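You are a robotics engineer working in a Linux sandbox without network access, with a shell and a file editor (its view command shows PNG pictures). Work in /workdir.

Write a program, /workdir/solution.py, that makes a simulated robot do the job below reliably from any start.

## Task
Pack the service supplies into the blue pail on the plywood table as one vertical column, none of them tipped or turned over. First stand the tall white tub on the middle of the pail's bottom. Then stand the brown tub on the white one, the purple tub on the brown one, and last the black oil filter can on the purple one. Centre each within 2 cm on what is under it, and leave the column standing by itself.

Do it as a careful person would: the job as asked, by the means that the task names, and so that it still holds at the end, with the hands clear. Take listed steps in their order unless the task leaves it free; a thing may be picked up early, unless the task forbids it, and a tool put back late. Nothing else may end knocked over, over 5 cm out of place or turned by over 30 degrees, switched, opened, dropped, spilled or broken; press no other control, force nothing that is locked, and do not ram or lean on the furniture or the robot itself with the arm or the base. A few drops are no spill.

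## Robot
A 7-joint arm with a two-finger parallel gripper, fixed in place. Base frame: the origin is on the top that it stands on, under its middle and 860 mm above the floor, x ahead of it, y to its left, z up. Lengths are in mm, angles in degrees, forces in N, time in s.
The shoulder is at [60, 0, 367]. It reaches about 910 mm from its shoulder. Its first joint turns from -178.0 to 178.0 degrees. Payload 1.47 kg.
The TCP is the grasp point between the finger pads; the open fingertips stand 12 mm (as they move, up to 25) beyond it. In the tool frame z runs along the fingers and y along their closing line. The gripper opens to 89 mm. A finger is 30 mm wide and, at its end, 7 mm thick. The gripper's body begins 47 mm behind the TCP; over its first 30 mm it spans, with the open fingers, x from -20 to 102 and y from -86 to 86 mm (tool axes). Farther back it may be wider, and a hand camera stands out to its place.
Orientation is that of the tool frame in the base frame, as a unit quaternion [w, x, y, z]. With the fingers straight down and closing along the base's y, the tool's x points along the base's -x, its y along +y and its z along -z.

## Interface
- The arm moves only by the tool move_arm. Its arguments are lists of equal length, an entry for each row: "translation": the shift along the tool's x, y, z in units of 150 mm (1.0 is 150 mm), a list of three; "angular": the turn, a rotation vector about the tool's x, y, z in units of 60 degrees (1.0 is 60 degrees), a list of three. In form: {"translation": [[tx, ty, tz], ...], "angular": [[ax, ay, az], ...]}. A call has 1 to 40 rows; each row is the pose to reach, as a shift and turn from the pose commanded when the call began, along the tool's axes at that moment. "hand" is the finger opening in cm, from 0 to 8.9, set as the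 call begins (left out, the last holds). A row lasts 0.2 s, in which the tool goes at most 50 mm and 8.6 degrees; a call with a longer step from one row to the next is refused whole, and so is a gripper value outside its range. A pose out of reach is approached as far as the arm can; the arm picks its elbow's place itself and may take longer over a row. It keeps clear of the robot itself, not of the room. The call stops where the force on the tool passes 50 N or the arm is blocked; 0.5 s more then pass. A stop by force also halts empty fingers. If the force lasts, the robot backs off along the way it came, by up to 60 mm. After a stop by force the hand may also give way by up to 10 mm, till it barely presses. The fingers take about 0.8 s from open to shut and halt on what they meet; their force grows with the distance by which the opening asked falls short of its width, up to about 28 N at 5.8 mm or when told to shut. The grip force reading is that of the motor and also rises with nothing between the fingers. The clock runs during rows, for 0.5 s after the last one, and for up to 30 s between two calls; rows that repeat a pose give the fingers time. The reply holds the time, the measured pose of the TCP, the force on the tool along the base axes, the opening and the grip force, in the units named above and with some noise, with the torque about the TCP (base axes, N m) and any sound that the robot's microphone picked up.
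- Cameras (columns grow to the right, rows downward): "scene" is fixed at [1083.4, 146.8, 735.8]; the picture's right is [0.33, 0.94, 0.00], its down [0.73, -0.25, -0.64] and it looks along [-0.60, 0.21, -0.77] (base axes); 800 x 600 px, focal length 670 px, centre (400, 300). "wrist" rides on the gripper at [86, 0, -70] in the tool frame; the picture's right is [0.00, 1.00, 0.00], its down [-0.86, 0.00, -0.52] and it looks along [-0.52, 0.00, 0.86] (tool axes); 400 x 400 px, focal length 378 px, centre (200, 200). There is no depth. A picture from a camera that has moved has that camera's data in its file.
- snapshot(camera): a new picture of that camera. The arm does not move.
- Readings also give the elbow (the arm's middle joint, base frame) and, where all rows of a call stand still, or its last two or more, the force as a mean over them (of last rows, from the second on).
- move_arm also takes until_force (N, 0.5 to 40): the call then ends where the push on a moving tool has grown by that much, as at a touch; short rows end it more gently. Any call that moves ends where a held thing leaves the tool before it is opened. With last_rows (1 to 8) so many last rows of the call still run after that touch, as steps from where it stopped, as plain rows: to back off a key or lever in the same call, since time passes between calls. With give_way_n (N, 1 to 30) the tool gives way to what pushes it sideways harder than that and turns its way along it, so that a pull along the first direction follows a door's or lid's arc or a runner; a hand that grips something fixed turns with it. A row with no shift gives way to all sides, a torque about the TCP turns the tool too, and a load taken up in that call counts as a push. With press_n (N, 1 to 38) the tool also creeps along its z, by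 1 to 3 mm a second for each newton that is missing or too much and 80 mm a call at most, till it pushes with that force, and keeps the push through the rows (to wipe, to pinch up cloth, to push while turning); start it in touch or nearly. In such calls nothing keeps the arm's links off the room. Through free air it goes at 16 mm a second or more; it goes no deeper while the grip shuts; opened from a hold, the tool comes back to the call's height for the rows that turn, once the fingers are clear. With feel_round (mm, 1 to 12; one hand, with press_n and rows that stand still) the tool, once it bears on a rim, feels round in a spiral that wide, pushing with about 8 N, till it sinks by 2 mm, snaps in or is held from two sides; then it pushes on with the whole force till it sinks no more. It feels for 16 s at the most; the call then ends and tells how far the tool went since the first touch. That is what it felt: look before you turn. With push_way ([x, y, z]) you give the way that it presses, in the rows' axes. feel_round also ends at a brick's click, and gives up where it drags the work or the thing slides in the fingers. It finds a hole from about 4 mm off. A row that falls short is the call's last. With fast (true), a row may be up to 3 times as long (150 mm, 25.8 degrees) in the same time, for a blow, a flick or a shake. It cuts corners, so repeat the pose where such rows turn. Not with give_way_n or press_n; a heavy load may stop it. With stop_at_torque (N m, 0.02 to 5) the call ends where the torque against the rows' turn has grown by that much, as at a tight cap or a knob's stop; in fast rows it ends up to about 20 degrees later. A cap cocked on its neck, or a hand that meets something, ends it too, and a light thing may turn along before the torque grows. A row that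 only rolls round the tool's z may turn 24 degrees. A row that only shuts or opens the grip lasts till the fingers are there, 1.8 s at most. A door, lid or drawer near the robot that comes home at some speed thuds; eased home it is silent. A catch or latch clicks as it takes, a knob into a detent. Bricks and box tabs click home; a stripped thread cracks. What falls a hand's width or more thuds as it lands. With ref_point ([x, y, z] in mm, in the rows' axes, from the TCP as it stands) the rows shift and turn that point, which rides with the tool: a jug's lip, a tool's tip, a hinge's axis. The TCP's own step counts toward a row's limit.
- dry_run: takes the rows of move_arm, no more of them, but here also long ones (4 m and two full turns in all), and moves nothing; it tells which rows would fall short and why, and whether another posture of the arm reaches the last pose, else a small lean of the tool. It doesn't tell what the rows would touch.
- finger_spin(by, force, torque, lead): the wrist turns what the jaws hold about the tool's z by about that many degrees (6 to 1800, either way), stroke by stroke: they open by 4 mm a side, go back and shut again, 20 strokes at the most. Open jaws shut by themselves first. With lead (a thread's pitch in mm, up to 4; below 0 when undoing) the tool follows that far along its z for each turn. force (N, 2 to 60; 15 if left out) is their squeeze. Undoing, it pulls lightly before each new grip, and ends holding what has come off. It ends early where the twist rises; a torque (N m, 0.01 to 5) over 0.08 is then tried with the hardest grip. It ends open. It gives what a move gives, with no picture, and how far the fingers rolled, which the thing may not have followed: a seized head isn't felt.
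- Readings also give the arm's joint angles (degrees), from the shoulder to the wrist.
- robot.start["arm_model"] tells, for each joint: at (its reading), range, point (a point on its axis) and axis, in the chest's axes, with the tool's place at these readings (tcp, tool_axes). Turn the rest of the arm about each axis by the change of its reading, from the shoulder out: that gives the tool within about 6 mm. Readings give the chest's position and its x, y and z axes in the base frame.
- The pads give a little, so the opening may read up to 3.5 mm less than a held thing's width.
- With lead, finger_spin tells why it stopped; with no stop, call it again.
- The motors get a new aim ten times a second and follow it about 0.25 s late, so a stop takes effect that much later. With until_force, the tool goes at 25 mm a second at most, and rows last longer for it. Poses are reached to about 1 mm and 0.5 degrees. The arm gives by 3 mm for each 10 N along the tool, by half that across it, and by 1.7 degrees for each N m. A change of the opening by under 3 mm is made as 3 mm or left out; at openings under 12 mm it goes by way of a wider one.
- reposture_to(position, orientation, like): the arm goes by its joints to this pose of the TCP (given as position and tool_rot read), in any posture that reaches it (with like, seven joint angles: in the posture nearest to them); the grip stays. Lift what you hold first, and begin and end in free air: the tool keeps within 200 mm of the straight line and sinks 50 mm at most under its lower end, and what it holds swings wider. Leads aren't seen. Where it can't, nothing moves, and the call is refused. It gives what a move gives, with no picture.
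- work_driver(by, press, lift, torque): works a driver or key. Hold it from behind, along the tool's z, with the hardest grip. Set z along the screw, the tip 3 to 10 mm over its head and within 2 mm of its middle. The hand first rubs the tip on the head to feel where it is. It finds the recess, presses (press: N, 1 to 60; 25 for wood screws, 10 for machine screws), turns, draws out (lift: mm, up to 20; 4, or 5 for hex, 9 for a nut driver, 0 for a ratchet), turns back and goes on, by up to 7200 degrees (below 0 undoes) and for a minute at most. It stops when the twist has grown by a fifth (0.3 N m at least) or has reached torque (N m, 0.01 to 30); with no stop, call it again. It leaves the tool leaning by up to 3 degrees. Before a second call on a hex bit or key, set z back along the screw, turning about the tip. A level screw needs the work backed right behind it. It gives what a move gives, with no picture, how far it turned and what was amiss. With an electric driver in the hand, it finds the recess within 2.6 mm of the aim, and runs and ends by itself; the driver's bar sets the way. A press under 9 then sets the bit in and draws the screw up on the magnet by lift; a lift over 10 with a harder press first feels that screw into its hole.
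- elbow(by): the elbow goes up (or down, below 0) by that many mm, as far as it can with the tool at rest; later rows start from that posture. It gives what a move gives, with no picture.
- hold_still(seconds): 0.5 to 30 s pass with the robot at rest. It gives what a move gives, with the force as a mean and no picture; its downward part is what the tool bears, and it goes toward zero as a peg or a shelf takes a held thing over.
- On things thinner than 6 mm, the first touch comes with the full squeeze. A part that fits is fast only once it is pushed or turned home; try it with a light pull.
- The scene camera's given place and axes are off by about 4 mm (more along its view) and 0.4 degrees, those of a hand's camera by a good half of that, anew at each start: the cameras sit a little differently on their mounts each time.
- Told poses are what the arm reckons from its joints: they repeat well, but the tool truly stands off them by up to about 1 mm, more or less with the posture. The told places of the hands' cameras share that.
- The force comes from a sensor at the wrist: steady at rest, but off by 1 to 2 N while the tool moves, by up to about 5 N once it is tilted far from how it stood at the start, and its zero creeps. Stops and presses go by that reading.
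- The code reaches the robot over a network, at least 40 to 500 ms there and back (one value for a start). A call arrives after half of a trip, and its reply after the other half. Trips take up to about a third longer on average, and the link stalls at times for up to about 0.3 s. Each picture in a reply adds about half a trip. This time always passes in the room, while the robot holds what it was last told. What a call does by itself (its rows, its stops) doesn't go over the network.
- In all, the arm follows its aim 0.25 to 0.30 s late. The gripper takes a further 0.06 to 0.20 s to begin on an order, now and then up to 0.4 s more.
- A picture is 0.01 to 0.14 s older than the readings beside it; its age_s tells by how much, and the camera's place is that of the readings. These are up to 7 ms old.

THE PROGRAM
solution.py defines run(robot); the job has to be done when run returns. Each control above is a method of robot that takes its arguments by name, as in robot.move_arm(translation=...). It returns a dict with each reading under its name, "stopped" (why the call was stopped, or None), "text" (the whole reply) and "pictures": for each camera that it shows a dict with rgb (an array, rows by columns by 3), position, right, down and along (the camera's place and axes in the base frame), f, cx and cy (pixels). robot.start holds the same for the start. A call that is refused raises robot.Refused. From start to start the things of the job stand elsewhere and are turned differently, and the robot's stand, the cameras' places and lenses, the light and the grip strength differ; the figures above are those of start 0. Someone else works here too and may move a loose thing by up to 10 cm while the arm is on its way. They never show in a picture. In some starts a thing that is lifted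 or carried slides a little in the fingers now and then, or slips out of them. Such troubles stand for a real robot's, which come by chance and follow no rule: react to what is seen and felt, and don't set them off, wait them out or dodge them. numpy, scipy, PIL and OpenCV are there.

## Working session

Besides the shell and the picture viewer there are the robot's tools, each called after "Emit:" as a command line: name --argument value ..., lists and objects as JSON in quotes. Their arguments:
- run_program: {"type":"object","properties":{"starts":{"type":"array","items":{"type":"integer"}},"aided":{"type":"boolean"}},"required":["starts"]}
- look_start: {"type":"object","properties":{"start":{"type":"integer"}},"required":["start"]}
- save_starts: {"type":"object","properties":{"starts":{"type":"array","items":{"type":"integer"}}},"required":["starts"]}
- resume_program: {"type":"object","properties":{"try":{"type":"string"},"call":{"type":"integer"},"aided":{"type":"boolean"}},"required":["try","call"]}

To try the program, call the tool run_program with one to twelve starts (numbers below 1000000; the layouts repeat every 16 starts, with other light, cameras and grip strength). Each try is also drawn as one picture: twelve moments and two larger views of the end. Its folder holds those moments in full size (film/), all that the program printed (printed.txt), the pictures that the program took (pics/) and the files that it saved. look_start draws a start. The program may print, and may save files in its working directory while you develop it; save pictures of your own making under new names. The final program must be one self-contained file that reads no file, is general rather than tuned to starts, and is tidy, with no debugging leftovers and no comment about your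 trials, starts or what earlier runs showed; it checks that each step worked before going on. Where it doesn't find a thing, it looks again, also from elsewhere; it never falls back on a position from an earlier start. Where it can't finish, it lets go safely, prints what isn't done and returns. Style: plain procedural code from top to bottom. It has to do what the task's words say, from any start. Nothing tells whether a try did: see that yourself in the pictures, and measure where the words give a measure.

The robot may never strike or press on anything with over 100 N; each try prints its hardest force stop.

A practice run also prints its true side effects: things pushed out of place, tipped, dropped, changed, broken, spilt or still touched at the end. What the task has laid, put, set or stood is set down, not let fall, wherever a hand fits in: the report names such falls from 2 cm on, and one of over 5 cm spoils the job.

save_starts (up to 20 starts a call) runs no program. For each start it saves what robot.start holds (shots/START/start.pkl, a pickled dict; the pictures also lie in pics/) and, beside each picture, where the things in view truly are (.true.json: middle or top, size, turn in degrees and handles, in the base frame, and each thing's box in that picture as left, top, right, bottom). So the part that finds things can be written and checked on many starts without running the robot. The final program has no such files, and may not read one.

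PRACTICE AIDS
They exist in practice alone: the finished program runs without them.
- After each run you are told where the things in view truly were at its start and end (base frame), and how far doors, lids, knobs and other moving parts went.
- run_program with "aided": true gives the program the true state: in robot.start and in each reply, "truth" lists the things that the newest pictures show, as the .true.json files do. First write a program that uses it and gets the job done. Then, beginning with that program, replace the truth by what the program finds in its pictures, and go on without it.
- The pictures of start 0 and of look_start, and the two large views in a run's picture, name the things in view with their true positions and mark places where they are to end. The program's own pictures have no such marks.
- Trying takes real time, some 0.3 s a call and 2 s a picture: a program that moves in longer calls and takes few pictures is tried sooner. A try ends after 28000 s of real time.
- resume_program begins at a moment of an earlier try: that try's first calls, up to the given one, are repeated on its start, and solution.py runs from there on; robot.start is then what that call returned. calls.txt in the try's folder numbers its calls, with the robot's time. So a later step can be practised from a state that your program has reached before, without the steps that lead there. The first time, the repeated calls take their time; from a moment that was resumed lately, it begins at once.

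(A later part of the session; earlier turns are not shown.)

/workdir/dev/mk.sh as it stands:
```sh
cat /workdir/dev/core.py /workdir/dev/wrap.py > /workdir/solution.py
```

```bash
cd /workdir && for s in 105 107 108 109; do echo == $s; grep -B4 -A2 -E "STACK False|GRIP.*False" runs/009_start$s/dev.txt; done; cat dev/wrap.py; ls runs
```

```text
== 105
 155.4 move [567.7 425.3 -20.8] err [-0.1 -0.5 -0.4] reach 128 uf 5 True   w 88.8 F [0.7, -0.6, 0.4]
 157.4 fingers 0.0 w 66.8 27.7 None 
 157.4 GRIP oil filter can True
 160.1 move [567.4 424.7 310.2] err [-1.000e-01  1.000e-01 -2.201e+02] reach 158 uf None False stopped in row 9: the held thing left the tool; the commande  w 0.0 F [1.1, -0.9, 0.3]
 160.1 STACK False
 161.5 fingers 0.0 w 0.0 20.3 None 
 163.7 fingers 8.9 w 88.8 0.0 None 
== 107
  22.8 move [139.4 641.6 135.7] err [-0.8  0.3 -0.4] reach 207 uf None True   w 88.9 F [0.3, 0.0, 0.1]
  24.5 move [139.4 641.6 115.7] err [ 0.2 -0.   0.2] reach 202 uf 6 True   w 88.9 F [0.5, 0.4, 0.5]
  24.5 PIC 6 wrist
  24.5   fit 6 white tub span 120 [101.5 683.6  75.7] 0.92
  24.5 GRIP white tub False
  26.4 move [139.6 641.6 135.7] err [ 0.2 -0.2 -0.7] reach 207 uf None True   w 88.9 F [0.2, -0.1, 0.3]
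  28.9 move [ 98.6 621.1 314.7] err [ 0.2 -0.5  0.8] reach 214 uf None True   w 88.9 F [0.3, 0.1, -0.2]
== 108
 123.4 move [506.7 594.6 -23.5] err [ 0.1 -1.3 -0.7] reach 42 uf 5 True   w 88.8 F [0.2, 0.1, -0.1]
 125.1 fingers 0.0 w 73.2 26.9 None 
 125.1 GRIP purple tub True
 127.3 move [506.4 593.6 244.5] err [  -0.2   -0.3 -177.2] reach 71 uf None False stopped in row 8: the held thing left the tool; the commande  w 8.9 F [-0.1, 0.2, 0.1]
 127.3 STACK False
 128.5 fingers 0.0 w 0.0 22.9 None 
 130.6 fingers 8.9 w 88.8 0.0 None 
--
 138.7 move [505.5 598.4 134.7] err [ 0.3 -0.8  0.5] reach 72 uf None True   w 88.8 F [-0.1, -0.3, -0.1]
 142.9 move [505.5 598.4  44.7] err [ 0.1  0.4 -0. ] reach 59 uf 6 True   w 88.8 F [0.1, 0.1, -0.1]
 142.9 PIC 23 wrist
 142.9   fit 23 purple tub span 120 [487.2 543.    4.7] 0.28
 142.9 GRIP purple tub False
 145.3 move [505.6 598.8 211.7] err [-0.8 -0.1  0.8] reach 72 uf None True   w 88.8 F [0.0, 0.3, -0.2]
 146.9 move [468.3 549.5 314.2] err [-0.6  0.3 -1. ] reach 154 uf None True   w 88.8 F [-0.1, 0.3, -0.1]
== 109
  19.9 move [666.1 369.4 133.1] err [ 1.5 -0.2 -0.7] reach 99 uf None True   w 88.7 F [-0.5, -1.0, -0.4]
  21.4 move [666.1 369.4 113.1] err [-0.2  0.   0.6] reach 97 uf 6 True   w 88.7 F [-0.2, -0.8, -0.2]
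  21.4 PIC 6 wrist
  21.4   fit 6 white tub span 120 [687.3 421.6  73.1] 0.78
  21.4 GRIP white tub False
  22.7 move [665.9 369.4 133.1] err [-0.7  0.  -0.6] reach 98 uf None True   w 88.7 F [-0.6, -0.7, -0.7]
  25.0 move [635.6 386.4 312.3] err [-0.2 -0.1  0.7] reach 146 uf None True   w 88.7 F [-0.7, -1.4, 0.0]


# ================= DEV LOGGING =================
import pickle as _pk, time as _tm, traceback as _tb
_L=[];_P=[];_J={}
def _say(*a): _L.append('%6.1f '%_J.get('job',{}).get('reply',{}).get('time_s',0)+' '.join(str(np.round(x,1)) if isinstance(x,(np.ndarray,float)) else str(x) for x in a))
def _wrap(name,after):
    f=globals()[name]
    def g(*a,**k):
        if a and isinstance(a[0],dict) and 'robot' in a[0]: _J['job']=a[0]
        r=f(*a,**k);after(r,*a,**k);return r
    globals()[name]=g
def _pic(r,job,cam):
    r['id']=len(_P);_P.append(dict(pic=r,cam=cam,tag=str(len(_P)),state={k:v for k,v in job['reply'].items() if k!='pictures'}));_say('PIC',r['id'],cam)
_wrap('take_picture',_pic)
_wrap('fit',lambda r,p,n,near,span,pitch=1,free_height=False:(not free_height) and _say('  fit',p['id'],n,'span',span,r[0],'%.2f'%r[1]))
_wrap('find_pail',lambda r,p,*a:_say('  find_pail',p['id'],r))
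_wrap('calibrate_lens',lambda r,job,p:_say('lens',job['lens shift']))
_wrap('move',lambda r,job,p,R,step=40,until_force=None:_say('move',p,'err',pose(job)[0]-p,'reach %.0f'%spare_reach(p,R),'uf',until_force,r,(job['reply']['stopped'] or '')[:60],job['reply'].get('heard',''),'w',job['reply']['gripper_width'],'F',job['reply']['contact_force']))
_wrap('set_fingers',lambda r,job,h:_say('fingers',h,'w',job['reply']['gripper_width'],job['reply']['gripper_force'],job['reply']['stopped'],job['reply'].get('heard','')))
def _plan(r,job,name):
    R=tool_axes(*r[:2]);p=job['tops'][name]-r[2]*UP
    _say('PLAN',name,'turn %.0f tilt %d depth %.0f'%(r[0]-bearing(p),r[1],r[2]),'room %.1f'%clearance(p+hand_points()@R.T,others(job,name)),'reach %.0f'%spare_reach(p,R))
_wrap('plan_grasp',_plan)
_wrap('grip',lambda r,job,n:_say('GRIP',n,r))
_wrap('stack',lambda r,job:_say('STACK',r))
_wrap('set_down',lambda r,job,p,R:_say('SET',r,job['held']['name'],'slid %.0f'%(pose(job)[0][2]-p[2])))
_wrap('put_back',lambda r,job:_say('PUT_BACK'))
_wrap('inspect_column',lambda r,job,**k:_say('COLUMN',len(job['column'])))
_run=run
def run(robot):
    _L.clear();_P.clear();_J.clear()
    try: _run(robot)
    except Exception: print(_tb.format_exc())
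    finally:
        open('dev.txt','w').write('\n'.join(_L)+'\n');_pk.dump(_P,open('log.pkl','wb'))
        print('fails:',[l.strip() for l in _L if ('GRIP' in l or 'STACK' in l) and 'False' in l],'slid',[l.split()[-1] for l in _L if 'SET' in l])
002_start0
003_start0
004_start1
004_start10
004_start11
004_start12
004_start2
004_start3
004_start4
004_start5
004_start6
004_start7
004_start8
004_start9
006_start11
006_start13
006_start14
006_start15
006_start4
007_start16
007_start17
007_start18
007_start19
007_start20
007_start21
007_start22
007_start23
007_start24
007_start25
007_start26
007_start31
008_start0
008_start1
008_start11
008_start15
008_start2
008_start5
009_start100
009_start101
009_start102
009_start103
009_start104
009_start105
009_start106
009_start107
009_start108
009_start109
009_start110
009_start111
```

```bash
cd /workdir && sh dev/mk.sh; python3 -m pyflakes dev/core.py 2>&1 | head; awk '{ if (length($0)>110) print FILENAME": "FNR": "length($0) }' dev/core.py; wc -l dev/core.py
```

```text
python3.13: No module named pyflakes
dev/core.py: 180: 111
dev/core.py: 537: 111
587 dev/core.py
```

Emit:
run_program --starts '[112,113,114,115,116,117,118,119,120,121,122,123]'

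```text
start 112: the program ran to its end; ended at 171 s after 88 calls; force stops 0; side effects: none; picture: runs/010_start112/film.png
truly, at the start (base frame, mm): tire talc tub middle [653.0, 362.0, 7.0], turned -141.0 degrees; copper paste tub middle [636.0, 490.0, -23.0], turned -52.0 degrees; metal polish tub middle [520.0, 588.0, -28.0], turned -41.0 degrees; oil filter middle [509.0, 381.0, -24.0], turned 139.0 degrees
truly, at the end (base frame, mm): tire talc tub middle [798.0, 281.0, 10.0], turned -146.0 degrees; copper paste tub middle [799.0, 281.0, 113.0], turned -72.0 degrees; metal polish tub middle [799.0, 281.0, 181.0], turned -73.0 degrees; oil filter middle [799.0, 280.0, 248.0], turned 121.0 degrees; pail bail middle [770.0, 224.0, 15.0], turned to -0.0 degrees (shut 0.0, open 236.0)
truly, parts that move: pail bail turns from 0 (shut) to 236 (open) degrees: -0 at the start, -0 to -0 on the way, -0 at the end; degreaser spray bottle trigger turns from 0 (shut) to 24 (open) degrees: -0 at the start, -0 to -0 on the way, -0 at the end
The column stands in the pail.
fails: [] slid ['-0', '0', '-0', '-0']

start 113: the program ran to its end; ended at 203 s after 88 calls; force stops 0; side effects: none; picture: runs/010_start113/film.png
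truly, at the start (base frame, mm): tire talc tub middle [581.0, 334.0, 7.0], turned -89.0 degrees; copper paste tub middle [674.0, 420.0, -23.0], turned -39.0 degrees; metal polish tub middle [535.0, 559.0, -28.0], turned 100.0 degrees; oil filter middle [426.0, 454.0, -24.0], turned -41.0 degrees
truly, at the end (base frame, mm): tire talc tub middle [797.0, 283.0, 10.0], turned -101.0 degrees; copper paste tub middle [797.0, 283.0, 113.0], turned -33.0 degrees; metal polish tub middle [798.0, 284.0, 181.0], turned 71.0 degrees; oil filter middle [798.0, 284.0, 248.0], turned -71.0 degrees; pail bail middle [770.0, 224.0, 15.0], turned to -0.0 degrees (shut 0.0, open 236.0)
truly, parts that move: pail bail turns from 0 (shut) to 236 (open) degrees: -0 at the start, -0 to -0 on the way, -0 at the end; degreaser spray bottle trigger turns from 0 (shut) to 24 (open) degrees: -0 at the start, -0 to -0 on the way, -0 at the end
The column stands in the pail.
fails: [] slid ['-0', '-0', '-1', '-0']

start 114: the program ran to its end; ended at 205 s after 120 calls; force stops 0; side effects: none; picture: runs/010_start114/film.png
truly, at the start (base frame, mm): tire talc tub middle [622.0, 331.0, 7.0], turned -144.0 degrees; blue pail top [797.0, 281.0, -56.0], turned -135.0 degrees; copper paste tub middle [650.0, 453.0, -23.0], turned 131.0 degrees; metal polish tub middle [414.0, 486.0, -28.0], turned 76.0 degrees; oil filter middle [537.0, 429.0, -24.0], turned -56.0 degrees
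truly, at the end (base frame, mm): tire talc tub middle [797.0, 282.0, 10.0], turned -148.0 degrees; copper paste tub middle [796.0, 281.0, 113.0], turned 114.0 degrees; metal polish tub middle [795.0, 281.0, 181.0], turned 43.0 degrees; oil filter middle [795.0, 281.0, 248.0], turned -77.0 degrees; pail bail middle [770.0, 224.0, 15.0], turned to -0.0 degrees (shut 0.0, open 236.0)
truly, parts that move: pail bail turns from 0 (shut) to 236 (open) degrees: -0 at the start, -0 to -0 on the way, -0 at the end; degreaser spray bottle trigger turns from 0 (shut) to 24 (open) degrees: -0 at the start, -0 to -0 on the way, -0 at the end
The column stands in the pail.
fails: ['161.8 STACK False'] slid ['1', '0', '-0', '-0']

start 115: the program ran to its end; ended at 173 s after 90 calls; force stops 0; side effects: none; picture: runs/010_start115/film.png
truly, at the start (base frame, mm): tire talc tub middle [555.0, 373.0, 7.0], turned -96.0 degrees; blue pail top [797.0, 281.0, -56.0], turned -135.0 degrees; copper paste tub middle [707.0, 443.0, -23.0], turned 29.0 degrees; metal polish tub middle [573.0, 535.0, -28.0], turned 37.0 degrees; oil filter middle [502.0, 472.0, -24.0], turned -42.0 degrees
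truly, at the end (base frame, mm): tire talc tub middle [799.0, 281.0, 10.0], turned -113.0 degrees; copper paste tub middle [799.0, 282.0, 113.0], turned 40.0 degrees; metal polish tub middle [799.0, 283.0, 181.0], turned 12.0 degrees; oil filter middle [798.0, 283.0, 248.0], turned -69.0 degrees; pail bail middle [770.0, 224.0, 15.0], turned to -0.0 degrees (shut 0.0, open 236.0)
truly, parts that move: pail bail turns from 0 (shut) to 236 (open) degrees: -0 at the start, -0 to -0 on the way, -0 at the end; degreaser spray bottle trigger turns from 0 (shut) to 24 (open) degrees: -0 at the start, -0 to -0 on the way, -0 at the end
The column stands in the pail.
fails: [] slid ['1', '0', '1', '1']

start 116: the program ran to its end; ended at 175 s after 96 calls; force stops 0; side effects: none; picture: runs/010_start116/film.png
truly, at the start (base frame, mm): tire talc tub middle [636.0, 361.0, 7.0], turned -37.0 degrees; blue pail top [797.0, 281.0, -56.0], turned -135.0 degrees; copper paste tub middle [726.0, 443.0, -23.0], turned -172.0 degrees; metal polish tub middle [559.0, 536.0, -28.0], turned -28.0 degrees; oil filter middle [445.0, 432.0, -24.0], turned 49.0 degrees
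truly, at the end (base frame, mm): tire talc tub middle [798.0, 281.0, 10.0], turned -52.0 degrees; copper paste tub middle [799.0, 281.0, 113.0], turned -160.0 degrees; metal polish tub middle [799.0, 281.0, 181.0], turned -54.0 degrees; oil filter middle [799.0, 281.0, 248.0], turned 27.0 degrees; pail bail middle [770.0, 224.0, 15.0], turned to -0.0 degrees (shut 0.0, open 236.0)
truly, parts that move: pail bail turns from 0 (shut) to 236 (open) degrees: -0 at the start, -0 to -0 on the way, -0 at the end; degreaser spray bottle trigger turns from 0 (shut) to 24 (open) degrees: -0 at the start, -0 to -0 on the way, -0 at the end
The column stands in the pail.
fails: [] slid ['1', '-0', '1', '6']

start 117: the program ran to its end; ended at 192 s after 88 calls; force stops 0; side effects: none; picture: runs/010_start117/film.png
truly, at the start (base frame, mm): tire talc tub middle [645.0, 334.0, 7.0], turned 39.0 degrees; blue pail top [832.0, 316.0, -56.0], turned -135.0 degrees; copper paste tub middle [704.0, 484.0, -23.0], turned -150.0 degrees; metal polish tub middle [567.0, 593.0, -28.0], turned -62.0 degrees; oil filter middle [559.0, 432.0, -24.0], turned 11.0 degrees
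truly, at the end (base frame, mm): tire talc tub middle [833.0, 317.0, 10.0], turned 32.0 degrees; copper paste tub middle [832.0, 318.0, 113.0], turned -166.0 degrees; metal polish tub middle [832.0, 319.0, 181.0], turned -89.0 degrees; oil filter middle [829.0, 319.0, 248.0], turned -7.0 degrees; pail bail middle [805.0, 259.0, 15.0], turned to -0.0 degrees (shut 0.0, open 236.0)
truly, parts that move: pail bail turns from 0 (shut) to 236 (open) degrees: -0 at the start, -0 to -0 on the way, -0 at the end; degreaser spray bottle trigger turns from 0 (shut) to 24 (open) degrees: -0 at the start, -0 to -0 on the way, -0 at the end
The column stands in the pail.
fails: [] slid ['-0', '-1', '0', '0']

start 118: the program ran to its end; ended at 201 s after 97 calls; force stops 0; side effects: none; picture: runs/010_start118/film.png
truly, at the start (base frame, mm): tire talc tub middle [575.0, 346.0, 7.0], turned -29.0 degrees; blue pail top [797.0, 281.0, -56.0], turned -135.0 degrees; copper paste tub middle [718.0, 436.0, -23.0], turned -41.0 degrees; metal polish tub middle [611.0, 518.0, -28.0], turned -73.0 degrees; oil filter middle [430.0, 530.0, -24.0], turned 82.0 degrees
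truly, at the end (base frame, mm): tire talc tub middle [797.0, 282.0, 10.0], turned -42.0 degrees; copper paste tub middle [797.0, 283.0, 113.0], turned -28.0 degrees; metal polish tub middle [797.0, 283.0, 181.0], turned -80.0 degrees; oil filter middle [797.0, 283.0, 248.0], turned 48.0 degrees; pail bail middle [770.0, 224.0, 15.0], turned to -0.0 degrees (shut 0.0, open 236.0)
truly, parts that move: pail bail turns from 0 (shut) to 236 (open) degrees: -0 at the start, -0 to -0 on the way, -0 at the end; degreaser spray bottle trigger turns from 0 (shut) to 24 (open) degrees: -0 at the start, -0 to -0 on the way, -0 at the end
The column stands in the pail.
fails: ['108.1 GRIP purple tub False'] slid ['0', '0', '1', '0']

start 119: the program ran to its end; ended at 183 s after 94 calls; force stops 0; side effects: none; picture: runs/010_start119/film.png
truly, at the start (base frame, mm): tire talc tub middle [556.0, 334.0, 7.0], turned 51.0 degrees; blue pail top [797.0, 281.0, -56.0], turned -135.0 degrees; copper paste tub middle [608.0, 481.0, -23.0], turned -80.0 degrees; metal polish tub middle [530.0, 588.0, -28.0], turned -60.0 degrees; oil filter middle [423.0, 502.0, -24.0], turned 72.0 degrees
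truly, at the end (base frame, mm): tire talc tub middle [798.0, 282.0, 10.0], turned 48.0 degrees; copper paste tub middle [798.0, 282.0, 113.0], turned -101.0 degrees; metal polish tub middle [797.0, 282.0, 181.0], turned -89.0 degrees; oil filter middle [797.0, 283.0, 248.0], turned 39.0 degrees; pail bail middle [770.0, 224.0, 15.0], turned to -0.0 degrees (shut 0.0, open 236.0)
truly, parts that move: pail bail turns from 0 (shut) to 236 (open) degrees: -0 at the start, -0 to -0 on the way, -0 at the end; degreaser spray bottle trigger turns from 0 (shut) to 24 (open) degrees: -0 at the start, -0 to -0 on the way, -0 at the end
The column stands in the pail.
fails: ['21.3 GRIP white tub False'] slid ['1', '-0', '0', '1']

start 120: the program ran to its end; ended at 255 s after 116 calls; force stops 0; side effects: none; picture: runs/010_start120/film.png
truly, at the start (base frame, mm): tire talc tub middle [613.0, 316.0, 7.0], turned 74.0 degrees; copper paste tub middle [686.0, 487.0, -23.0], turned -49.0 degrees; metal polish tub middle [523.0, 605.0, -28.0], turned -143.0 degrees; oil filter middle [411.0, 491.0, -24.0], turned 56.0 degrees; pail bail middle [770.0, 224.0, 15.0], turned to -0.0 degrees (shut 0.0, open 236.0); oily shop rag middle [760.0, 152.0, -46.0], its own corners [[737.0, 223.0, -28.0], [680.0, 180.0, -56.0], [732.0, 90.0, -55.0], [834.0, 125.0, -58.0]], 39% lying open; small pail middle [797.0, 281.0, 3.0], turned -135.0 degrees
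truly, at the end (base frame, mm): tire talc tub middle [798.0, 282.0, 10.0], turned 66.0 degrees; copper paste tub middle [798.0, 283.0, 113.0], turned -49.0 degrees; metal polish tub middle [799.0, 284.0, 181.0], turned -170.0 degrees; oil filter middle [799.0, 285.0, 248.0], turned 23.0 degrees; pail bail middle [770.0, 224.0, 15.0], turned to -0.0 degrees (shut 0.0, open 236.0); small pail middle [797.0, 281.0, 3.0], turned -135.0 degrees
truly, parts that move: pail bail turns from 0 (shut) to 236 (open) degrees: -0 at the start, -0 to -0 on the way, -0 at the end; degreaser spray bottle trigger turns from 0 (shut) to 24 (open) degrees: -0 at the start, -0 to -0 on the way, -0 at the end
The column stands in the pail.
fails: ['77.9 STACK False', '154.0 STACK False'] slid ['14', '1', '1', '0']

start 121: the program ran to its end; ended at 199 s after 102 calls; force stops 0; side effects: none; picture: runs/010_start121/film.png
truly, at the start (base frame, mm): tire talc tub middle [650.0, 354.0, 7.0], turned -179.0 degrees; copper paste tub middle [518.0, 602.0, -23.0], turned 65.0 degrees; metal polish tub middle [665.0, 491.0, -28.0], turned -134.0 degrees; oil filter middle [567.0, 426.0, -24.0], turned -139.0 degrees
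truly, at the end (base frame, mm): tire talc tub middle [798.0, 282.0, 10.0], turned 179.0 degrees; copper paste tub middle [799.0, 282.0, 113.0], turned 36.0 degrees; metal polish tub middle [799.0, 283.0, 181.0], turned -152.0 degrees; oil filter middle [801.0, 284.0, 248.0], turned -156.0 degrees; pail bail middle [770.0, 224.0, 15.0], turned to -0.0 degrees (shut 0.0, open 236.0); small pail middle [797.0, 281.0, 3.0], turned -135.0 degrees
truly, parts that move: pail bail turns from 0 (shut) to 236 (open) degrees: -0 at the start, -0 to -0 on the way, -0 at the end; degreaser spray bottle trigger turns from 0 (shut) to 24 (open) degrees: -0 at the start, -0 to -0 on the way, -0 at the end
The column stands in the pail.
fails: [] slid ['1', '13', '1', '6']

start 122: the program ran to its end; ended at 165 s after 88 calls; force stops 0; side effects: none; picture: runs/010_start122/film.png
truly, at the start (base frame, mm): tire talc tub middle [621.0, 369.0, 7.0], turned -45.0 degrees; copper paste tub middle [689.0, 472.0, -23.0], turned 100.0 degrees; metal polish tub middle [568.0, 552.0, -28.0], turned -156.0 degrees; oil filter middle [520.0, 408.0, -24.0], turned -57.0 degrees
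truly, at the end (base frame, mm): tire talc tub middle [796.0, 279.0, 10.0], turned -56.0 degrees; copper paste tub middle [795.0, 279.0, 113.0], turned 84.0 degrees; metal polish tub middle [794.0, 278.0, 181.0], turned 177.0 degrees; oil filter middle [793.0, 278.0, 248.0], turned -78.0 degrees; pail bail middle [770.0, 224.0, 15.0], turned to -0.0 degrees (shut 0.0, open 236.0)
truly, parts that move: pail bail turns from 0 (shut) to 236 (open) degrees: -0 at the start, -0 to -0 on the way, -0 at the end
The column stands in the pail.
fails: [] slid ['1', '0', '-0', '-0']

start 123: the program ran to its end; ended at 172 s after 88 calls; force stops 0; side effects: none; picture: runs/010_start123/film.png
truly, at the start (base frame, mm): tire talc tub middle [142.0, 640.0, 7.0], turned -163.0 degrees; copper paste tub middle [176.0, 787.0, -23.0], turned -30.0 degrees; metal polish tub middle [-12.0, 788.0, -28.0], turned -23.0 degrees; oil filter middle [-2.0, 648.0, -24.0], turned -87.0 degrees
truly, at the end (base frame, mm): tire talc tub middle [366.0, 762.0, 10.0], turned -178.0 degrees; copper paste tub middle [367.0, 762.0, 113.0], turned -28.0 degrees; metal polish tub middle [367.0, 761.0, 181.0], turned -51.0 degrees; oil filter middle [368.0, 760.0, 248.0], turned -114.0 degrees; pail bail middle [386.0, 702.0, 15.0], turned to -0.0 degrees (shut 0.0, open 236.0)
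truly, parts that move: pail bail turns from 0 (shut) to 236 (open) degrees: -0 at the start, -0 to -0 on the way, -0 at the end; degreaser spray bottle trigger turns from 0 (shut) to 24 (open) degrees: -0 at the start, -0 to -0 on the way, -0 at the end
The column stands in the pail.
fails: [] slid ['0', '-0', '0', '-0']
```

View /workdir/runs/010_start120/film.png

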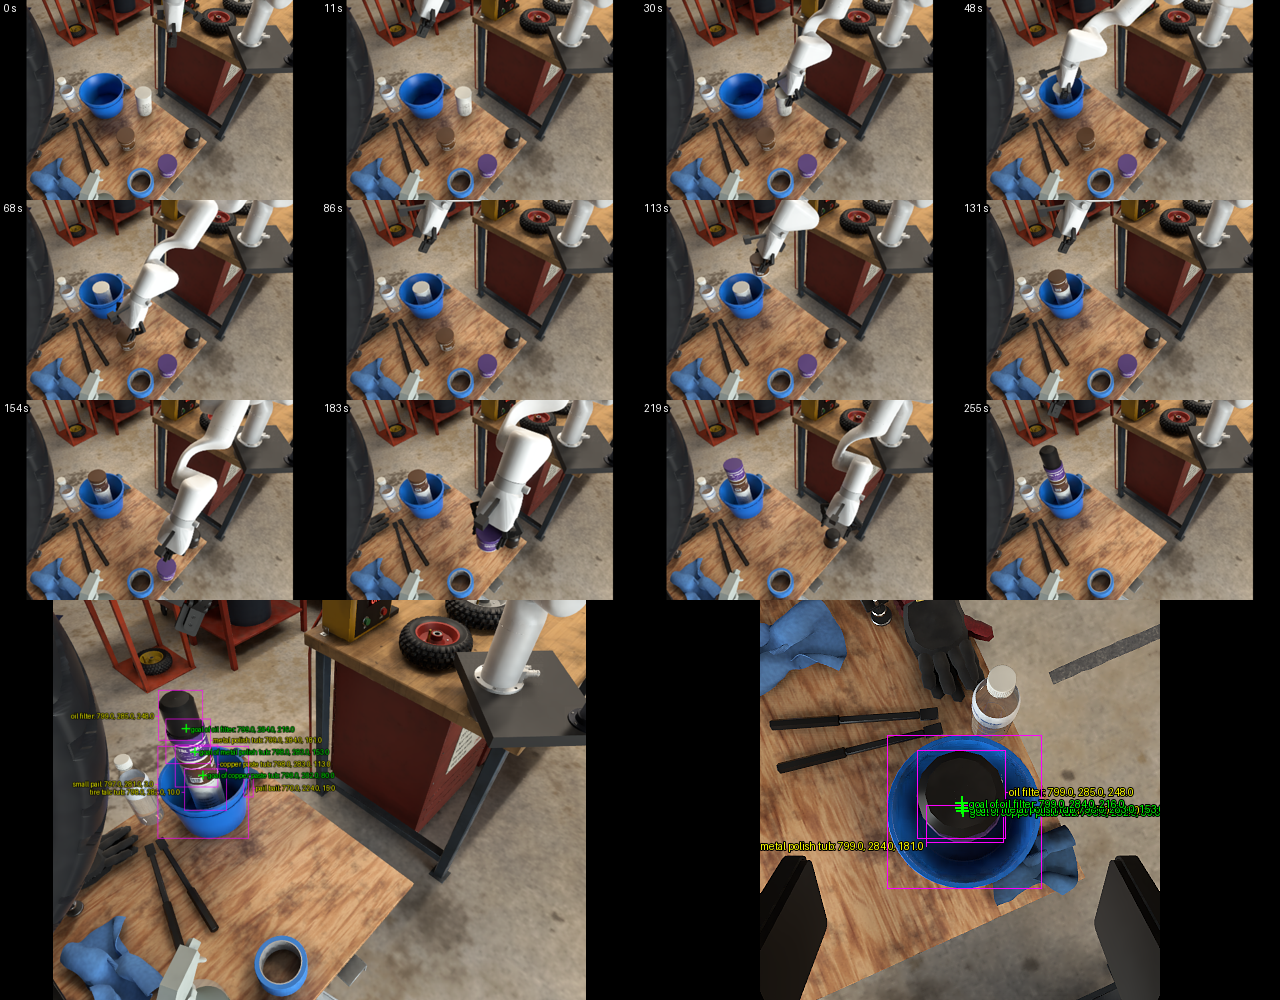

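```bash
cd /workdir && for s in 114 120; do echo == $s; grep -B3 -A6 -E "STACK False" runs/010_start$s/dev.txt | cut -c1-220; done
```

```text
== 114
 157.5 fingers 0.0 w 65.9 25.5 None 
 157.5 GRIP oil filter can True
 161.8 move [537.  429.9 311.2] err [  1.4  -2.2 -34.2] reach 178 uf None False stopped in row 18: the held thing left the tool; the command thud w 0.0 F [0.1, -0.2, 0.0]
 161.8 STACK False
 163.0 fingers 0.0 w 0.0 19.3 None 
 165.2 fingers 8.9 w 88.8 0.1 None 
 166.6 move [538.3 427.8 336.9] err [-0.1 -0.6 -0.2] reach 171 uf None True   w 88.8 F [0.0, -0.1, 0.1]
 166.6 PUT_BACK
 167.8 move [491.8 388.7 313.9] err [0.4 0.5 0.6] reach 254 uf None True   w 88.8 F [0.1, 0.1, 0.1]
 167.8 PIC 28 wrist
== 120
  75.3 fingers 0.0 w 73.2 27.5 None 
  75.3 GRIP brown tub True
  77.9 move [685.8 486.8 182.3] err [  0.3  -0.1 -71. ] reach 56 uf None False stopped in row 8: the held thing left the tool; the commande  w 0.0 F [-0.1, 0.0, -0.2]
  77.9 STACK False
  79.4 fingers 0.0 w 0.0 20.8 None 
  81.7 fingers 8.9 w 88.7 0.0 None 
  83.4 move [686.5 486.3 170.9] err [-0.4  0.3  0.3] reach 56 uf None True   w 88.7 F [0.1, 0.4, -0.2]
  83.4 PUT_BACK
  86.5 move [752.7 265.2 301.7] err [-0.1 -0.4 -0.1] reach 100 uf None True   w 88.7 F [0.2, 0.7, 0.2]
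  86.5 PIC 11 wrist
--
 151.3 fingers 0.0 w 70.7 27.5 None 
 151.3 GRIP purple tub True
 154.0 move [522.4 605.9 241.6] err [   1.1    0.4 -158.4] reach 53 uf None False stopped in row 9: the held thing left the tool; the commande  w 0.0 F [0.3, 0.4, 0.6]
 154.0 STACK False
 155.5 fingers 0.0 w 0.0 22.2 None 
 157.8 fingers 8.9 w 88.7 0.1 None 
 160.5 move [523.  606.8 208.8] err [-0.1 -0.8 -0.5] reach 54 uf None True   w 88.7 F [0.3, 0.6, 0.1]
 160.5 PUT_BACK
 162.4 move [484.3 556.1 311.2] err [-0.  -0.6  0.4] reach 140 uf None True   w 88.7 F [-0.1, 0.7, 0.4]
 162.4 PIC 19 wrist
```

Emit:
run_program --starts '[124,125,126,127,128,129,130,131,132,133,134,135]'

```text
start 124: the program ran to its end; ended at 219 s after 102 calls; force stops 0; side effects: none; picture: runs/011_start124/film.png
truly, at the start (base frame, mm): tire talc tub middle [487.0, 435.0, 7.0], turned 117.0 degrees; blue pail top [797.0, 281.0, -56.0], turned -135.0 degrees; copper paste tub middle [696.0, 410.0, -23.0], turned -67.0 degrees; metal polish tub middle [505.0, 594.0, -28.0], turned 50.0 degrees; oil filter middle [611.0, 478.0, -24.0], turned -64.0 degrees
truly, at the end (base frame, mm): tire talc tub middle [796.0, 281.0, 10.0], turned 95.0 degrees; copper paste tub middle [794.0, 281.0, 113.0], turned -28.0 degrees; metal polish tub middle [793.0, 281.0, 181.0], turned 18.0 degrees; oil filter middle [791.0, 280.0, 248.0], turned -84.0 degrees; pail bail middle [770.0, 224.0, 15.0], turned to -0.0 degrees (shut 0.0, open 236.0)
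truly, parts that move: pail bail turns from 0 (shut) to 236 (open) degrees: -0 at the start, -0 to -0 on the way, -0 at the end; degreaser spray bottle trigger turns from 0 (shut) to 24 (open) degrees: -0 at the start, -0 to -0 on the way, -0 at the end
The column stands in the pail.
fails: [] slid ['1', '4', '0', '4']

start 125: the program ran to its end; ended at 223 s after 97 calls; force stops 0; side effects: none; picture: runs/011_start125/film.png
truly, at the start (base frame, mm): tire talc tub middle [667.0, 369.0, 7.0], turned 116.0 degrees; blue pail top [797.0, 281.0, -56.0], turned -135.0 degrees; copper paste tub middle [477.0, 406.0, -23.0], turned -131.0 degrees; metal polish tub middle [518.0, 599.0, -28.0], turned 82.0 degrees; oil filter middle [544.0, 475.0, -24.0], turned -42.0 degrees
truly, at the end (base frame, mm): tire talc tub middle [796.0, 280.0, 10.0], turned 130.0 degrees; copper paste tub middle [795.0, 280.0, 113.0], turned -155.0 degrees; metal polish tub middle [795.0, 280.0, 181.0], turned 50.0 degrees; oil filter middle [794.0, 280.0, 248.0], turned -51.0 degrees; pail bail middle [770.0, 224.0, 15.0], turned to -0.0 degrees (shut 0.0, open 236.0)
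truly, parts that move: pail bail turns from 0 (shut) to 236 (open) degrees: -0 at the start, -0 to -0 on the way, -0 at the end
The column stands in the pail.
fails: ['168.3 GRIP oil filter can False'] slid ['-0', '1', '-0', '-0']

start 126: the program ran to its end; ended at 203 s after 112 calls; force stops 0; side effects: none; picture: runs/011_start126/film.png
truly, at the start (base frame, mm): tire talc tub middle [588.0, 308.0, 7.0], turned 44.0 degrees; blue pail top [797.0, 281.0, -56.0], turned -135.0 degrees; copper paste tub middle [704.0, 406.0, -23.0], turned -14.0 degrees; metal polish tub middle [528.0, 565.0, -28.0], turned -170.0 degrees; oil filter middle [501.0, 402.0, -24.0], turned 61.0 degrees; pail bail middle [770.0, 224.0, 15.0], turned to -0.0 degrees (shut 0.0, open 236.0)
truly, at the end (base frame, mm): tire talc tub middle [797.0, 281.0, 10.0], turned 35.0 degrees; copper paste tub middle [797.0, 281.0, 113.0], turned 29.0 degrees; metal polish tub middle [796.0, 282.0, 181.0], turned 161.0 degrees; oil filter middle [797.0, 282.0, 248.0], turned 39.0 degrees; pail bail middle [770.0, 224.0, 15.0], turned to -0.0 degrees (shut 0.0, open 236.0)
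truly, parts that move: pail bail turns from 0 (shut) to 236 (open) degrees: -0 at the start, -0 to -0 on the way, -0 at the end; degreaser spray bottle trigger turns from 0 (shut) to 24 (open) degrees: -0 at the start, -0 to -0 on the way, -0 at the end
The column stands in the pail.
fails: ['63.5 GRIP brown tub False'] slid ['0', '0', '0', '0']

start 127: the program ran to its end; ended at 213 s after 107 calls; force stops 0; side effects: none; picture: runs/011_start127/film.png
truly, at the start (base frame, mm): tire talc tub middle [714.0, -200.0, 7.0], turned -55.0 degrees; blue pail top [762.0, -365.0, -56.0], turned 180.0 degrees; copper paste tub middle [834.0, -222.0, -23.0], turned -85.0 degrees; metal polish tub middle [800.0, -63.0, -28.0], turned 102.0 degrees; oil filter middle [689.0, -52.0, -24.0], turned -164.0 degrees; pail bail middle [702.0, -386.0, 15.0], turned to -0.0 degrees (shut 0.0, open 236.0); small pail middle [762.0, -365.0, 3.0], turned 180.0 degrees
truly, at the end (base frame, mm): tire talc tub middle [764.0, -366.0, 10.0], turned -72.0 degrees; copper paste tub middle [764.0, -365.0, 113.0], turned -73.0 degrees; metal polish tub middle [763.0, -364.0, 181.0], turned 79.0 degrees; oil filter middle [762.0, -363.0, 248.0], turned 172.0 degrees; pail bail middle [702.0, -386.0, 15.0], turned to -0.0 degrees (shut 0.0, open 236.0)
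truly, parts that move: pail bail turns from 0 (shut) to 236 (open) degrees: -0 at the start, -0 to -0 on the way, -0 at the end
The column stands in the pail.
fails: ['21.8 GRIP white tub False', '167.0 STACK False'] slid ['3', '6', '1', '-0']

start 128: the program ran to its end; ended at 205 s after 88 calls; force stops 0; side effects: none; picture: runs/011_start128/film.png
truly, at the start (base frame, mm): tire talc tub middle [653.0, 362.0, 7.0], turned -141.0 degrees; blue pail top [797.0, 281.0, -56.0], turned -135.0 degrees; copper paste tub middle [636.0, 490.0, -23.0], turned -52.0 degrees; metal polish tub middle [520.0, 588.0, -28.0], turned -41.0 degrees; oil filter middle [509.0, 381.0, -24.0], turned 139.0 degrees; pail bail middle [770.0, 224.0, 15.0], turned to -0.0 degrees (shut 0.0, open 236.0); small pail middle [797.0, 281.0, 3.0], turned -135.0 degrees; oily shop rag middle [760.0, 152.0, -46.0], its own corners [[737.0, 223.0, -28.0], [680.0, 180.0, -56.0], [732.0, 90.0, -55.0], [834.0, 125.0, -58.0]], 39% lying open
truly, at the end (base frame, mm): tire talc tub middle [797.0, 281.0, 10.0], turned -142.0 degrees; copper paste tub middle [796.0, 281.0, 113.0], turned -72.0 degrees; metal polish tub middle [795.0, 281.0, 181.0], turned -72.0 degrees; oil filter middle [795.0, 281.0, 248.0], turned 120.0 degrees; pail bail middle [770.0, 224.0, 15.0], turned to -0.0 degrees (shut 0.0, open 236.0)
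truly, parts that move: pail bail turns from 0 (shut) to 236 (open) degrees: -0 at the start, -0 to -0 on the way, -0 at the end
The column stands in the pail.
fails: [] slid ['-0', '0', '-0', '0']

start 129: the program ran to its end; ended at 189 s after 96 calls; force stops 0; side effects: none; picture: runs/011_start129/film.png
truly, at the start (base frame, mm): tire talc tub middle [581.0, 334.0, 7.0], turned -89.0 degrees; blue pail top [797.0, 281.0, -56.0], turned -135.0 degrees; copper paste tub middle [674.0, 420.0, -23.0], turned -39.0 degrees; metal polish tub middle [535.0, 559.0, -28.0], turned 100.0 degrees; oil filter middle [426.0, 454.0, -24.0], turned -41.0 degrees
truly, at the end (base frame, mm): tire talc tub middle [799.0, 283.0, 10.0], turned -100.0 degrees; copper paste tub middle [800.0, 284.0, 113.0], turned -27.0 degrees; metal polish tub middle [801.0, 285.0, 181.0], turned 66.0 degrees; oil filter middle [803.0, 286.0, 248.0], turned -77.0 degrees; pail bail middle [770.0, 224.0, 15.0], turned to -0.0 degrees (shut 0.0, open 236.0); small pail middle [797.0, 281.0, 3.0], turned -135.0 degrees
truly, parts that move: pail bail turns from 0 (shut) to 236 (open) degrees: -0 at the start, -0 to -0 on the way, -0 at the end; degreaser spray bottle trigger turns from 0 (shut) to 24 (open) degrees: -0 at the start, -0 to -0 on the way, -0 at the end
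The column stands in the pail.
fails: [] slid ['1', '1', '1', '3']

start 130: the program ran to its end; ended at 174 s after 89 calls; force stops 0; side effects: none; picture: runs/011_start130/film.png
truly, at the start (base frame, mm): tire talc tub middle [622.0, 331.0, 7.0], turned -144.0 degrees; blue pail top [797.0, 281.0, -56.0], turned -135.0 degrees; copper paste tub middle [650.0, 453.0, -23.0], turned 131.0 degrees; metal polish tub middle [414.0, 486.0, -28.0], turned 76.0 degrees; oil filter middle [537.0, 429.0, -24.0], turned -56.0 degrees
truly, at the end (base frame, mm): tire talc tub middle [802.0, 284.0, 10.0], turned -153.0 degrees; copper paste tub middle [802.0, 285.0, 113.0], turned 118.0 degrees; metal polish tub middle [804.0, 287.0, 181.0], turned 42.0 degrees; oil filter middle [808.0, 289.0, 248.0], turned -81.0 degrees; pail bail middle [770.0, 224.0, 15.0], turned to -0.0 degrees (shut 0.0, open 236.0); small pail middle [797.0, 281.0, 3.0], turned -135.0 degrees; water bottle middle [945.0, 292.0, 40.0], turned -115.0 degrees
truly, parts that move: pail bail turns from 0 (shut) to 236 (open) degrees: -0 at the start, -0 to -0 on the way, -0 at the end; degreaser spray bottle trigger turns from 0 (shut) to 24 (open) degrees: -0 at the start, -0 to -0 on the way, -0 at the end
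The column stands in the pail.
fails: [] slid ['0', '2', '-0', '1']

start 131: the program ran to its end; ended at 178 s after 96 calls; force stops 0; side effects: none; picture: runs/011_start131/film.png
truly, at the start (base frame, mm): tire talc tub middle [555.0, 373.0, 7.0], turned -96.0 degrees; blue pail top [797.0, 281.0, -56.0], turned -135.0 degrees; copper paste tub middle [707.0, 443.0, -23.0], turned 29.0 degrees; metal polish tub middle [573.0, 535.0, -28.0], turned 37.0 degrees; oil filter middle [502.0, 472.0, -24.0], turned -42.0 degrees
truly, at the end (base frame, mm): tire talc tub middle [795.0, 281.0, 10.0], turned -112.0 degrees; copper paste tub middle [795.0, 282.0, 113.0], turned 40.0 degrees; metal polish tub middle [794.0, 282.0, 181.0], turned 12.0 degrees; oil filter middle [794.0, 282.0, 248.0], turned -68.0 degrees; pail bail middle [770.0, 224.0, 15.0], turned to -0.0 degrees (shut 0.0, open 236.0)
truly, parts that move: pail bail turns from 0 (shut) to 236 (open) degrees: -0 at the start, -0 to -0 on the way, -0 at the end; degreaser spray bottle trigger turns from 0 (shut) to 24 (open) degrees: -0 at the start, -0 to -0 on the way, -0 at the end
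The column stands in the pail.
fails: [] slid ['0', '0', '1', '-0']

start 132: the program ran to its end; ended at 204 s after 88 calls; force stops 0; side effects: none; picture: runs/011_start132/film.png
truly, at the start (base frame, mm): tire talc tub middle [636.0, 361.0, 7.0], turned -37.0 degrees; copper paste tub middle [726.0, 443.0, -23.0], turned -172.0 degrees; metal polish tub middle [559.0, 536.0, -28.0], turned -28.0 degrees; oil filter middle [445.0, 432.0, -24.0], turned 49.0 degrees
truly, at the end (base frame, mm): tire talc tub middle [799.0, 281.0, 10.0], turned -48.0 degrees; copper paste tub middle [801.0, 282.0, 113.0], turned -160.0 degrees; metal polish tub middle [801.0, 282.0, 181.0], turned -54.0 degrees; oil filter middle [802.0, 281.0, 248.0], turned 21.0 degrees; pail bail middle [770.0, 224.0, 15.0], turned to -0.0 degrees (shut 0.0, open 236.0)
truly, parts that move: pail bail turns from 0 (shut) to 236 (open) degrees: -0 at the start, -0 to -0 on the way, -0 at the end; degreaser spray bottle trigger turns from 0 (shut) to 24 (open) degrees: -0 at the start, -0 to -0 on the way, -0 at the end
The column stands in the pail.
fails: [] slid ['0', '0', '0', '0']

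start 133: the program ran to its end; ended at 174 s after 94 calls; force stops 0; side effects: none; picture: runs/011_start133/film.png
truly, at the start (base frame, mm): tire talc tub middle [645.0, 334.0, 7.0], turned 39.0 degrees; blue pail top [832.0, 316.0, -56.0], turned -135.0 degrees; copper paste tub middle [704.0, 484.0, -23.0], turned -150.0 degrees; metal polish tub middle [567.0, 593.0, -28.0], turned -62.0 degrees; oil filter middle [559.0, 432.0, -24.0], turned 11.0 degrees
truly, at the end (base frame, mm): tire talc tub middle [833.0, 317.0, 10.0], turned 23.0 degrees; copper paste tub middle [834.0, 318.0, 113.0], turned -165.0 degrees; metal polish tub middle [832.0, 318.0, 181.0], turned -88.0 degrees; oil filter middle [830.0, 319.0, 248.0], turned -7.0 degrees; pail bail middle [805.0, 259.0, 15.0], turned to -0.0 degrees (shut 0.0, open 236.0)
truly, parts that move: pail bail turns from 0 (shut) to 236 (open) degrees: -0 at the start, -0 to -0 on the way, -0 at the end; degreaser spray bottle trigger turns from 0 (shut) to 24 (open) degrees: -0 at the start, -0 to -0 on the way, -0 at the end
The column stands in the pail.
fails: ['19.6 GRIP white tub False'] slid ['-1', '1', '-1', '-0']

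start 134: the program ran to its end; ended at 195 s after 97 calls; force stops 0; side effects: none; picture: runs/011_start134/film.png
truly, at the start (base frame, mm): tire talc tub middle [575.0, 346.0, 7.0], turned -29.0 degrees; blue pail top [797.0, 281.0, -56.0], turned -135.0 degrees; copper paste tub middle [718.0, 436.0, -23.0], turned -41.0 degrees; metal polish tub middle [611.0, 518.0, -28.0], turned -73.0 degrees; oil filter middle [430.0, 530.0, -24.0], turned 82.0 degrees
truly, at the end (base frame, mm): tire talc tub middle [800.0, 280.0, 10.0], turned -42.0 degrees; copper paste tub middle [803.0, 281.0, 113.0], turned -44.0 degrees; metal polish tub middle [804.0, 281.0, 181.0], turned -95.0 degrees; oil filter middle [805.0, 281.0, 248.0], turned 47.0 degrees; pail bail middle [770.0, 224.0, 15.0], turned to -0.0 degrees (shut 0.0, open 236.0); small pail middle [797.0, 281.0, 3.0], turned -135.0 degrees
truly, parts that move: pail bail turns from 0 (shut) to 236 (open) degrees: -0 at the start, -0 to -0 on the way, -0 at the end
The column stands in the pail.
fails: ['66.3 GRIP brown tub False'] slid ['-0', '-1', '-0', '-0']

start 135: the program ran to its end; ended at 206 s after 96 calls; force stops 0; side effects: none; picture: runs/011_start135/film.png
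truly, at the start (base frame, mm): tire talc tub middle [556.0, 334.0, 7.0], turned 51.0 degrees; blue pail top [797.0, 281.0, -56.0], turned -135.0 degrees; copper paste tub middle [608.0, 481.0, -23.0], turned -80.0 degrees; metal polish tub middle [530.0, 588.0, -28.0], turned -60.0 degrees; oil filter middle [423.0, 502.0, -24.0], turned 72.0 degrees
truly, at the end (base frame, mm): tire talc tub middle [798.0, 281.0, 10.0], turned 37.0 degrees; copper paste tub middle [797.0, 282.0, 113.0], turned -103.0 degrees; metal polish tub middle [798.0, 282.0, 181.0], turned -89.0 degrees; oil filter middle [797.0, 282.0, 248.0], turned 36.0 degrees; pail bail middle [770.0, 224.0, 15.0], turned to -0.0 degrees (shut 0.0, open 236.0)
truly, parts that move: pail bail turns from 0 (shut) to 236 (open) degrees: -0 at the start, -0 to -0 on the way, -0 at the end; degreaser spray bottle trigger turns from 0 (shut) to 24 (open) degrees: -0 at the start, -0 to -0 on the way, -0 at the end
The column stands in the pail.
fails: [] slid ['0', '2', '0', '4']
```

```bash
cd /workdir && grep -E "lens|find_pail|COLUMN|GRIP|STACK|SET|PLAN" runs/011_start130/dev.txt | cut -c1-150; echo; grep -vE " move " runs/011_start126/dev.txt | cut -c1-140 | sed -n 20,80p
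```

```text
   0.0   find_pail 0 [780.3 295.4  42.1]
   5.6 lens [-0.5  1.5  1.9]
   8.4   find_pail 2 [798.3 282.2  61.5]
  11.1   find_pail 3 [797.2 281.1  61.7]
  11.1 lens [-0.2  1.2  2.1]
  15.8 PLAN white tub turn 0 tilt 25 depth 28 room 33.4 reach 148
  27.3 GRIP white tub True
  46.2 SET True white tub slid 0
  46.2 STACK True
  51.5 COLUMN 1
  54.5 PLAN brown tub turn 0 tilt 25 depth 28 room 26.0 reach 43
  68.7 GRIP brown tub True
  84.2 SET True brown tub slid 2
  84.2 STACK True
  89.4 COLUMN 2
  94.1 PLAN purple tub turn 0 tilt 25 depth 28 room 31.0 reach 172
 108.4 GRIP purple tub True
 127.5 SET True purple tub slid -0
 127.5 STACK True
 132.9 COLUMN 3
 136.3 PLAN oil filter can turn 0 tilt 30 depth 32 room 128.6 reach 145
 150.5 GRIP oil filter can True
 168.4 SET True oil filter can slid 1
 168.4 STACK True
 173.7 COLUMN 4

  17.0   fit 5 oil filter can span 300 [501.8 402.1  12.1] 0.90
  17.0 PLAN white tub turn 0 tilt 25 depth 28 room 39.6 reach 188
  21.6 PIC 6 wrist
  21.6   fit 6 white tub span 120 [589.1 309.2  74.1] 0.90
  27.9 fingers 0.0 w 71.2 27.3 None 
  27.9 GRIP white tub True
  34.1 PIC 7 wrist
  34.1   fit 7 blue pail span 130 [797.7 281.6  66.1] 0.75
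  47.3 SET True white tub slid 0
  47.3 STACK True
  49.0 fingers 8.9 w 88.4 0.0 None 
  52.6 PIC 8 wrist
  52.6   fit 8 blue pail span 130 [798.4 281.9  66.1] 0.78
  52.6   fit 8 white tub span 60 [798.2 282.1  78.1] 0.92
  52.6 COLUMN 1
  55.0 PIC 9 wrist
  55.0   fit 9 tape roll span 300 [629.1 664.7 -12.9] 0.41
  55.0   fit 9 blue pail span 30 [797.8 281.4  66.1] 0.69
  55.0   fit 9 brown tub span 30 [705.9 406.1  14.1] 0.77
  55.0   fit 9 purple tub span 300 [704.6 404.9   4.1] 0.00
  55.0   fit 9 oil filter can span 30 [501.4 402.6  12.1] 0.89
  55.0 PLAN brown tub turn -50 tilt 40 depth 23 room 12.4 reach 13
  63.5 PIC 10 wrist
  63.5   fit 10 brown tub span 120 [794.2 405.6  14.1] 0.40
  63.5 GRIP brown tub False
  68.4 PIC 11 wrist
  68.4   fit 11 tape roll span 300 [628.9 664.5 -12.9] 0.44
  68.4   fit 11 blue pail span 30 [798.1 281.1  66.1] 0.69
  68.4   fit 11 brown tub span 30 [726.9 408.9  14.1] 0.19
  68.4   fit 11 brown tub span 300 [670.7 351.1  14.1] 0.77
  68.4   fit 11 purple tub span 300 [705.9 406.1   4.1] 0.00
  68.4   fit 11 oil filter can span 30 [501.6 402.4  12.1] 0.89
  70.2 PIC 12 wrist
  70.2   fit 12 tape roll span 300 [721.2 145.3 -12.9] 0.24
  70.2   fit 12 blue pail span 30 [798.  281.4  66.1] 0.75
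  70.2   fit 12 brown tub span 30 [670.7 351.6  14.1] 0.79
  70.2   fit 12 purple tub span 300 [670.7 351.1   4.1] 0.00
  70.2   fit 12 oil filter can span 30 [501.5 402.4  12.1] 0.92
  70.2 PLAN brown tub turn -50 tilt 25 depth 28 room 25.9 reach 52
  78.9 PIC 13 wrist
  78.9   fit 13 brown tub span 120 [671.6 351.   14.1] 0.87
  85.2 fingers 0.0 w 72.4 28.1 None 
  85.2 GRIP brown tub True
  91.2 PIC 14 wrist
  91.2   fit 14 white tub span 130 [798.  281.9  78.1] 0.92
  99.9 SET True brown tub slid 0
  99.9 STACK True
 101.6 fingers 8.9 w 88.8 0.0 None 
 105.3 PIC 15 wrist
 105.3   fit 15 blue pail span 130 [798.2 281.4  66.1] 0.79
 105.3   fit 15 brown tub span 60 [797.2 281.3 151.1] 0.92
 105.3 COLUMN 2
 105.3 PIC 16 scene
 105.3   fit 16 purple tub span 600 [798.2 281.4   4.1] 0.00
 105.3   fit 16 purple tub span 600 [798.2 281.4   4.1] 0.00
 107.2 PIC 17 wrist
 107.2   fit 17 tape roll span 300 [761.3 143.5 -12.9] 0.23
 107.2   fit 17 blue pail span 30 [798.3 282.1  66.1] 0.81
 107.2   fit 17 purple tub span 300 [770.1 270.7   4.1] 0.00
 107.2   fit 17 oil filter can span 30 [501.5 402.4  12.1] 0.00
 107.2   fit 17 oil filter can span 300 [958.2 356.7  12.1] 0.40
```

```bash
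cd /workdir && for d in runs/009_* runs/010_* runs/011_*; do echo -n "$d "; grep lens $d/dev.txt | awk '{$1="";printf "%s |", $0}'; echo; done
```

```text
runs/009_start100  lens [-1.5 0. -2.4] | lens [-1.5 -0.3 -2.7] |
runs/009_start101  lens [ 2.4 -3.1 2.6] | lens [ 1.7 -3.4 2.5] |
runs/009_start102  lens [-0.7 1.9 -1.4] | lens [-0.4 2.3 -1.2] |
runs/009_start103  lens [ 1.9 -1.4 -4.5] | lens [ 1.6 -1.9 -4.3] |
runs/009_start104  lens [1.4 1.7 1.1] | lens [1.1 1.7 1.6] |
runs/009_start105  lens [ 0. -2.5 3.2] | lens [ 0. -2.4 3.4] |
runs/009_start106  lens [ 5.4 2.4 -7.2] | lens [ 4.8 2.4 -7. ] |
runs/009_start107  lens [ 0.7 3.5 -1.7] | lens [ 0.7 3.2 -1.6] |
runs/009_start108  lens [-3.4 1.2 1.9] | lens [-3.9 1.2 2.1] |
runs/009_start109  lens [0.5 1.1 0.7] | lens [0.5 0.8 0.4] |
runs/009_start110  lens [ 4. 0.2 -1.7] | lens [ 3.8 0.4 -1.2] |
runs/009_start111  lens [ 2.6 4.5 -4.2] | lens [ 2.5 4.2 -3.8] |
runs/010_start112  lens [-0.2 -0.8 0.4] | lens [ 0.2 -1.2 0.1] |
runs/010_start113  lens [-0.2 1.8 -1.2] | lens [-0.4 1.6 -1.1] |
runs/010_start114  lens [-0.1 -1.8 5. ] | lens [-0.4 -1.8 5.2] |
runs/010_start115  lens [ 1.2 -1.4 -5.6] | lens [ 1.2 -1.4 -5.8] |
runs/010_start116  lens [ 1.5 0.4 -1.1] | lens [ 1.5 0.1 -0.7] |
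runs/010_start117  lens [-0.3 -0.3 -0.2] | lens [-0.4 -0.3 -0.1] |
runs/010_start118  lens [ 2.4 2.8 -1.4] | lens [ 2.1 2.2 -1.4] |
runs/010_start119  lens [ 3.9 -2.1 -0.8] | lens [ 3.9 -2.4 -0.6] |
runs/010_start120  lens [ 2.8 0.2 -6.6] | lens [ 2.3 -0.2 -6.4] |
runs/010_start121  lens [-0.3 -0.3 -1.1] | lens [-0.4 -0.4 -0.4] |
runs/010_start122  lens [-0.2 -1.7 -3.4] | lens [-0.5 -1.6 -2.5] |
runs/010_start123  lens [ 1.2 -2.5 -3.2] | lens [ 1. -2.6 -2.7] |
runs/011_start124  lens [-1.7 -1.5 -0.8] | lens [-1.8 -1.7 -0.7] |
runs/011_start125  lens [ 1.2 -0.3 2.1] | lens [ 0.4 -0.2 2.5] |
runs/011_start126  lens [ 1.1 2.5 -2.8] | lens [ 1.4 2.1 -2.1] |
runs/011_start127  lens [ 1.4 -1.4 -0.5] | lens [ 0.1 -1.7 0. ] |
runs/011_start128  lens [ 2.9 1.2 -0.2] | lens [3.2 1.2 0.2] |
runs/011_start129  lens [ 2.8 -1.5 -0.4] | lens [ 2.9 -1.7 -0.4] |
runs/011_start130  lens [-0.5 1.5 1.9] | lens [-0.2 1.2 2.1] |
runs/011_start131  lens [-0.5 0.5 1.8] | lens [-1. 0.4 1.8] |
runs/011_start132  lens [-0.5 -2.8 -0.8] | lens [-0.8 -2.4 -1. ] |
runs/011_start133  lens [ 4. -2.9 -8.2] | lens [ 4. -3.1 -8.1] |
runs/011_start134  lens [-0.4 -0.7 -2.6] | lens [-0.6 -0.7 -2.1] |
runs/011_start135  lens [-0.3 -2.2 -2.5] | lens [ 0.6 -2.6 -2.1] |
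```

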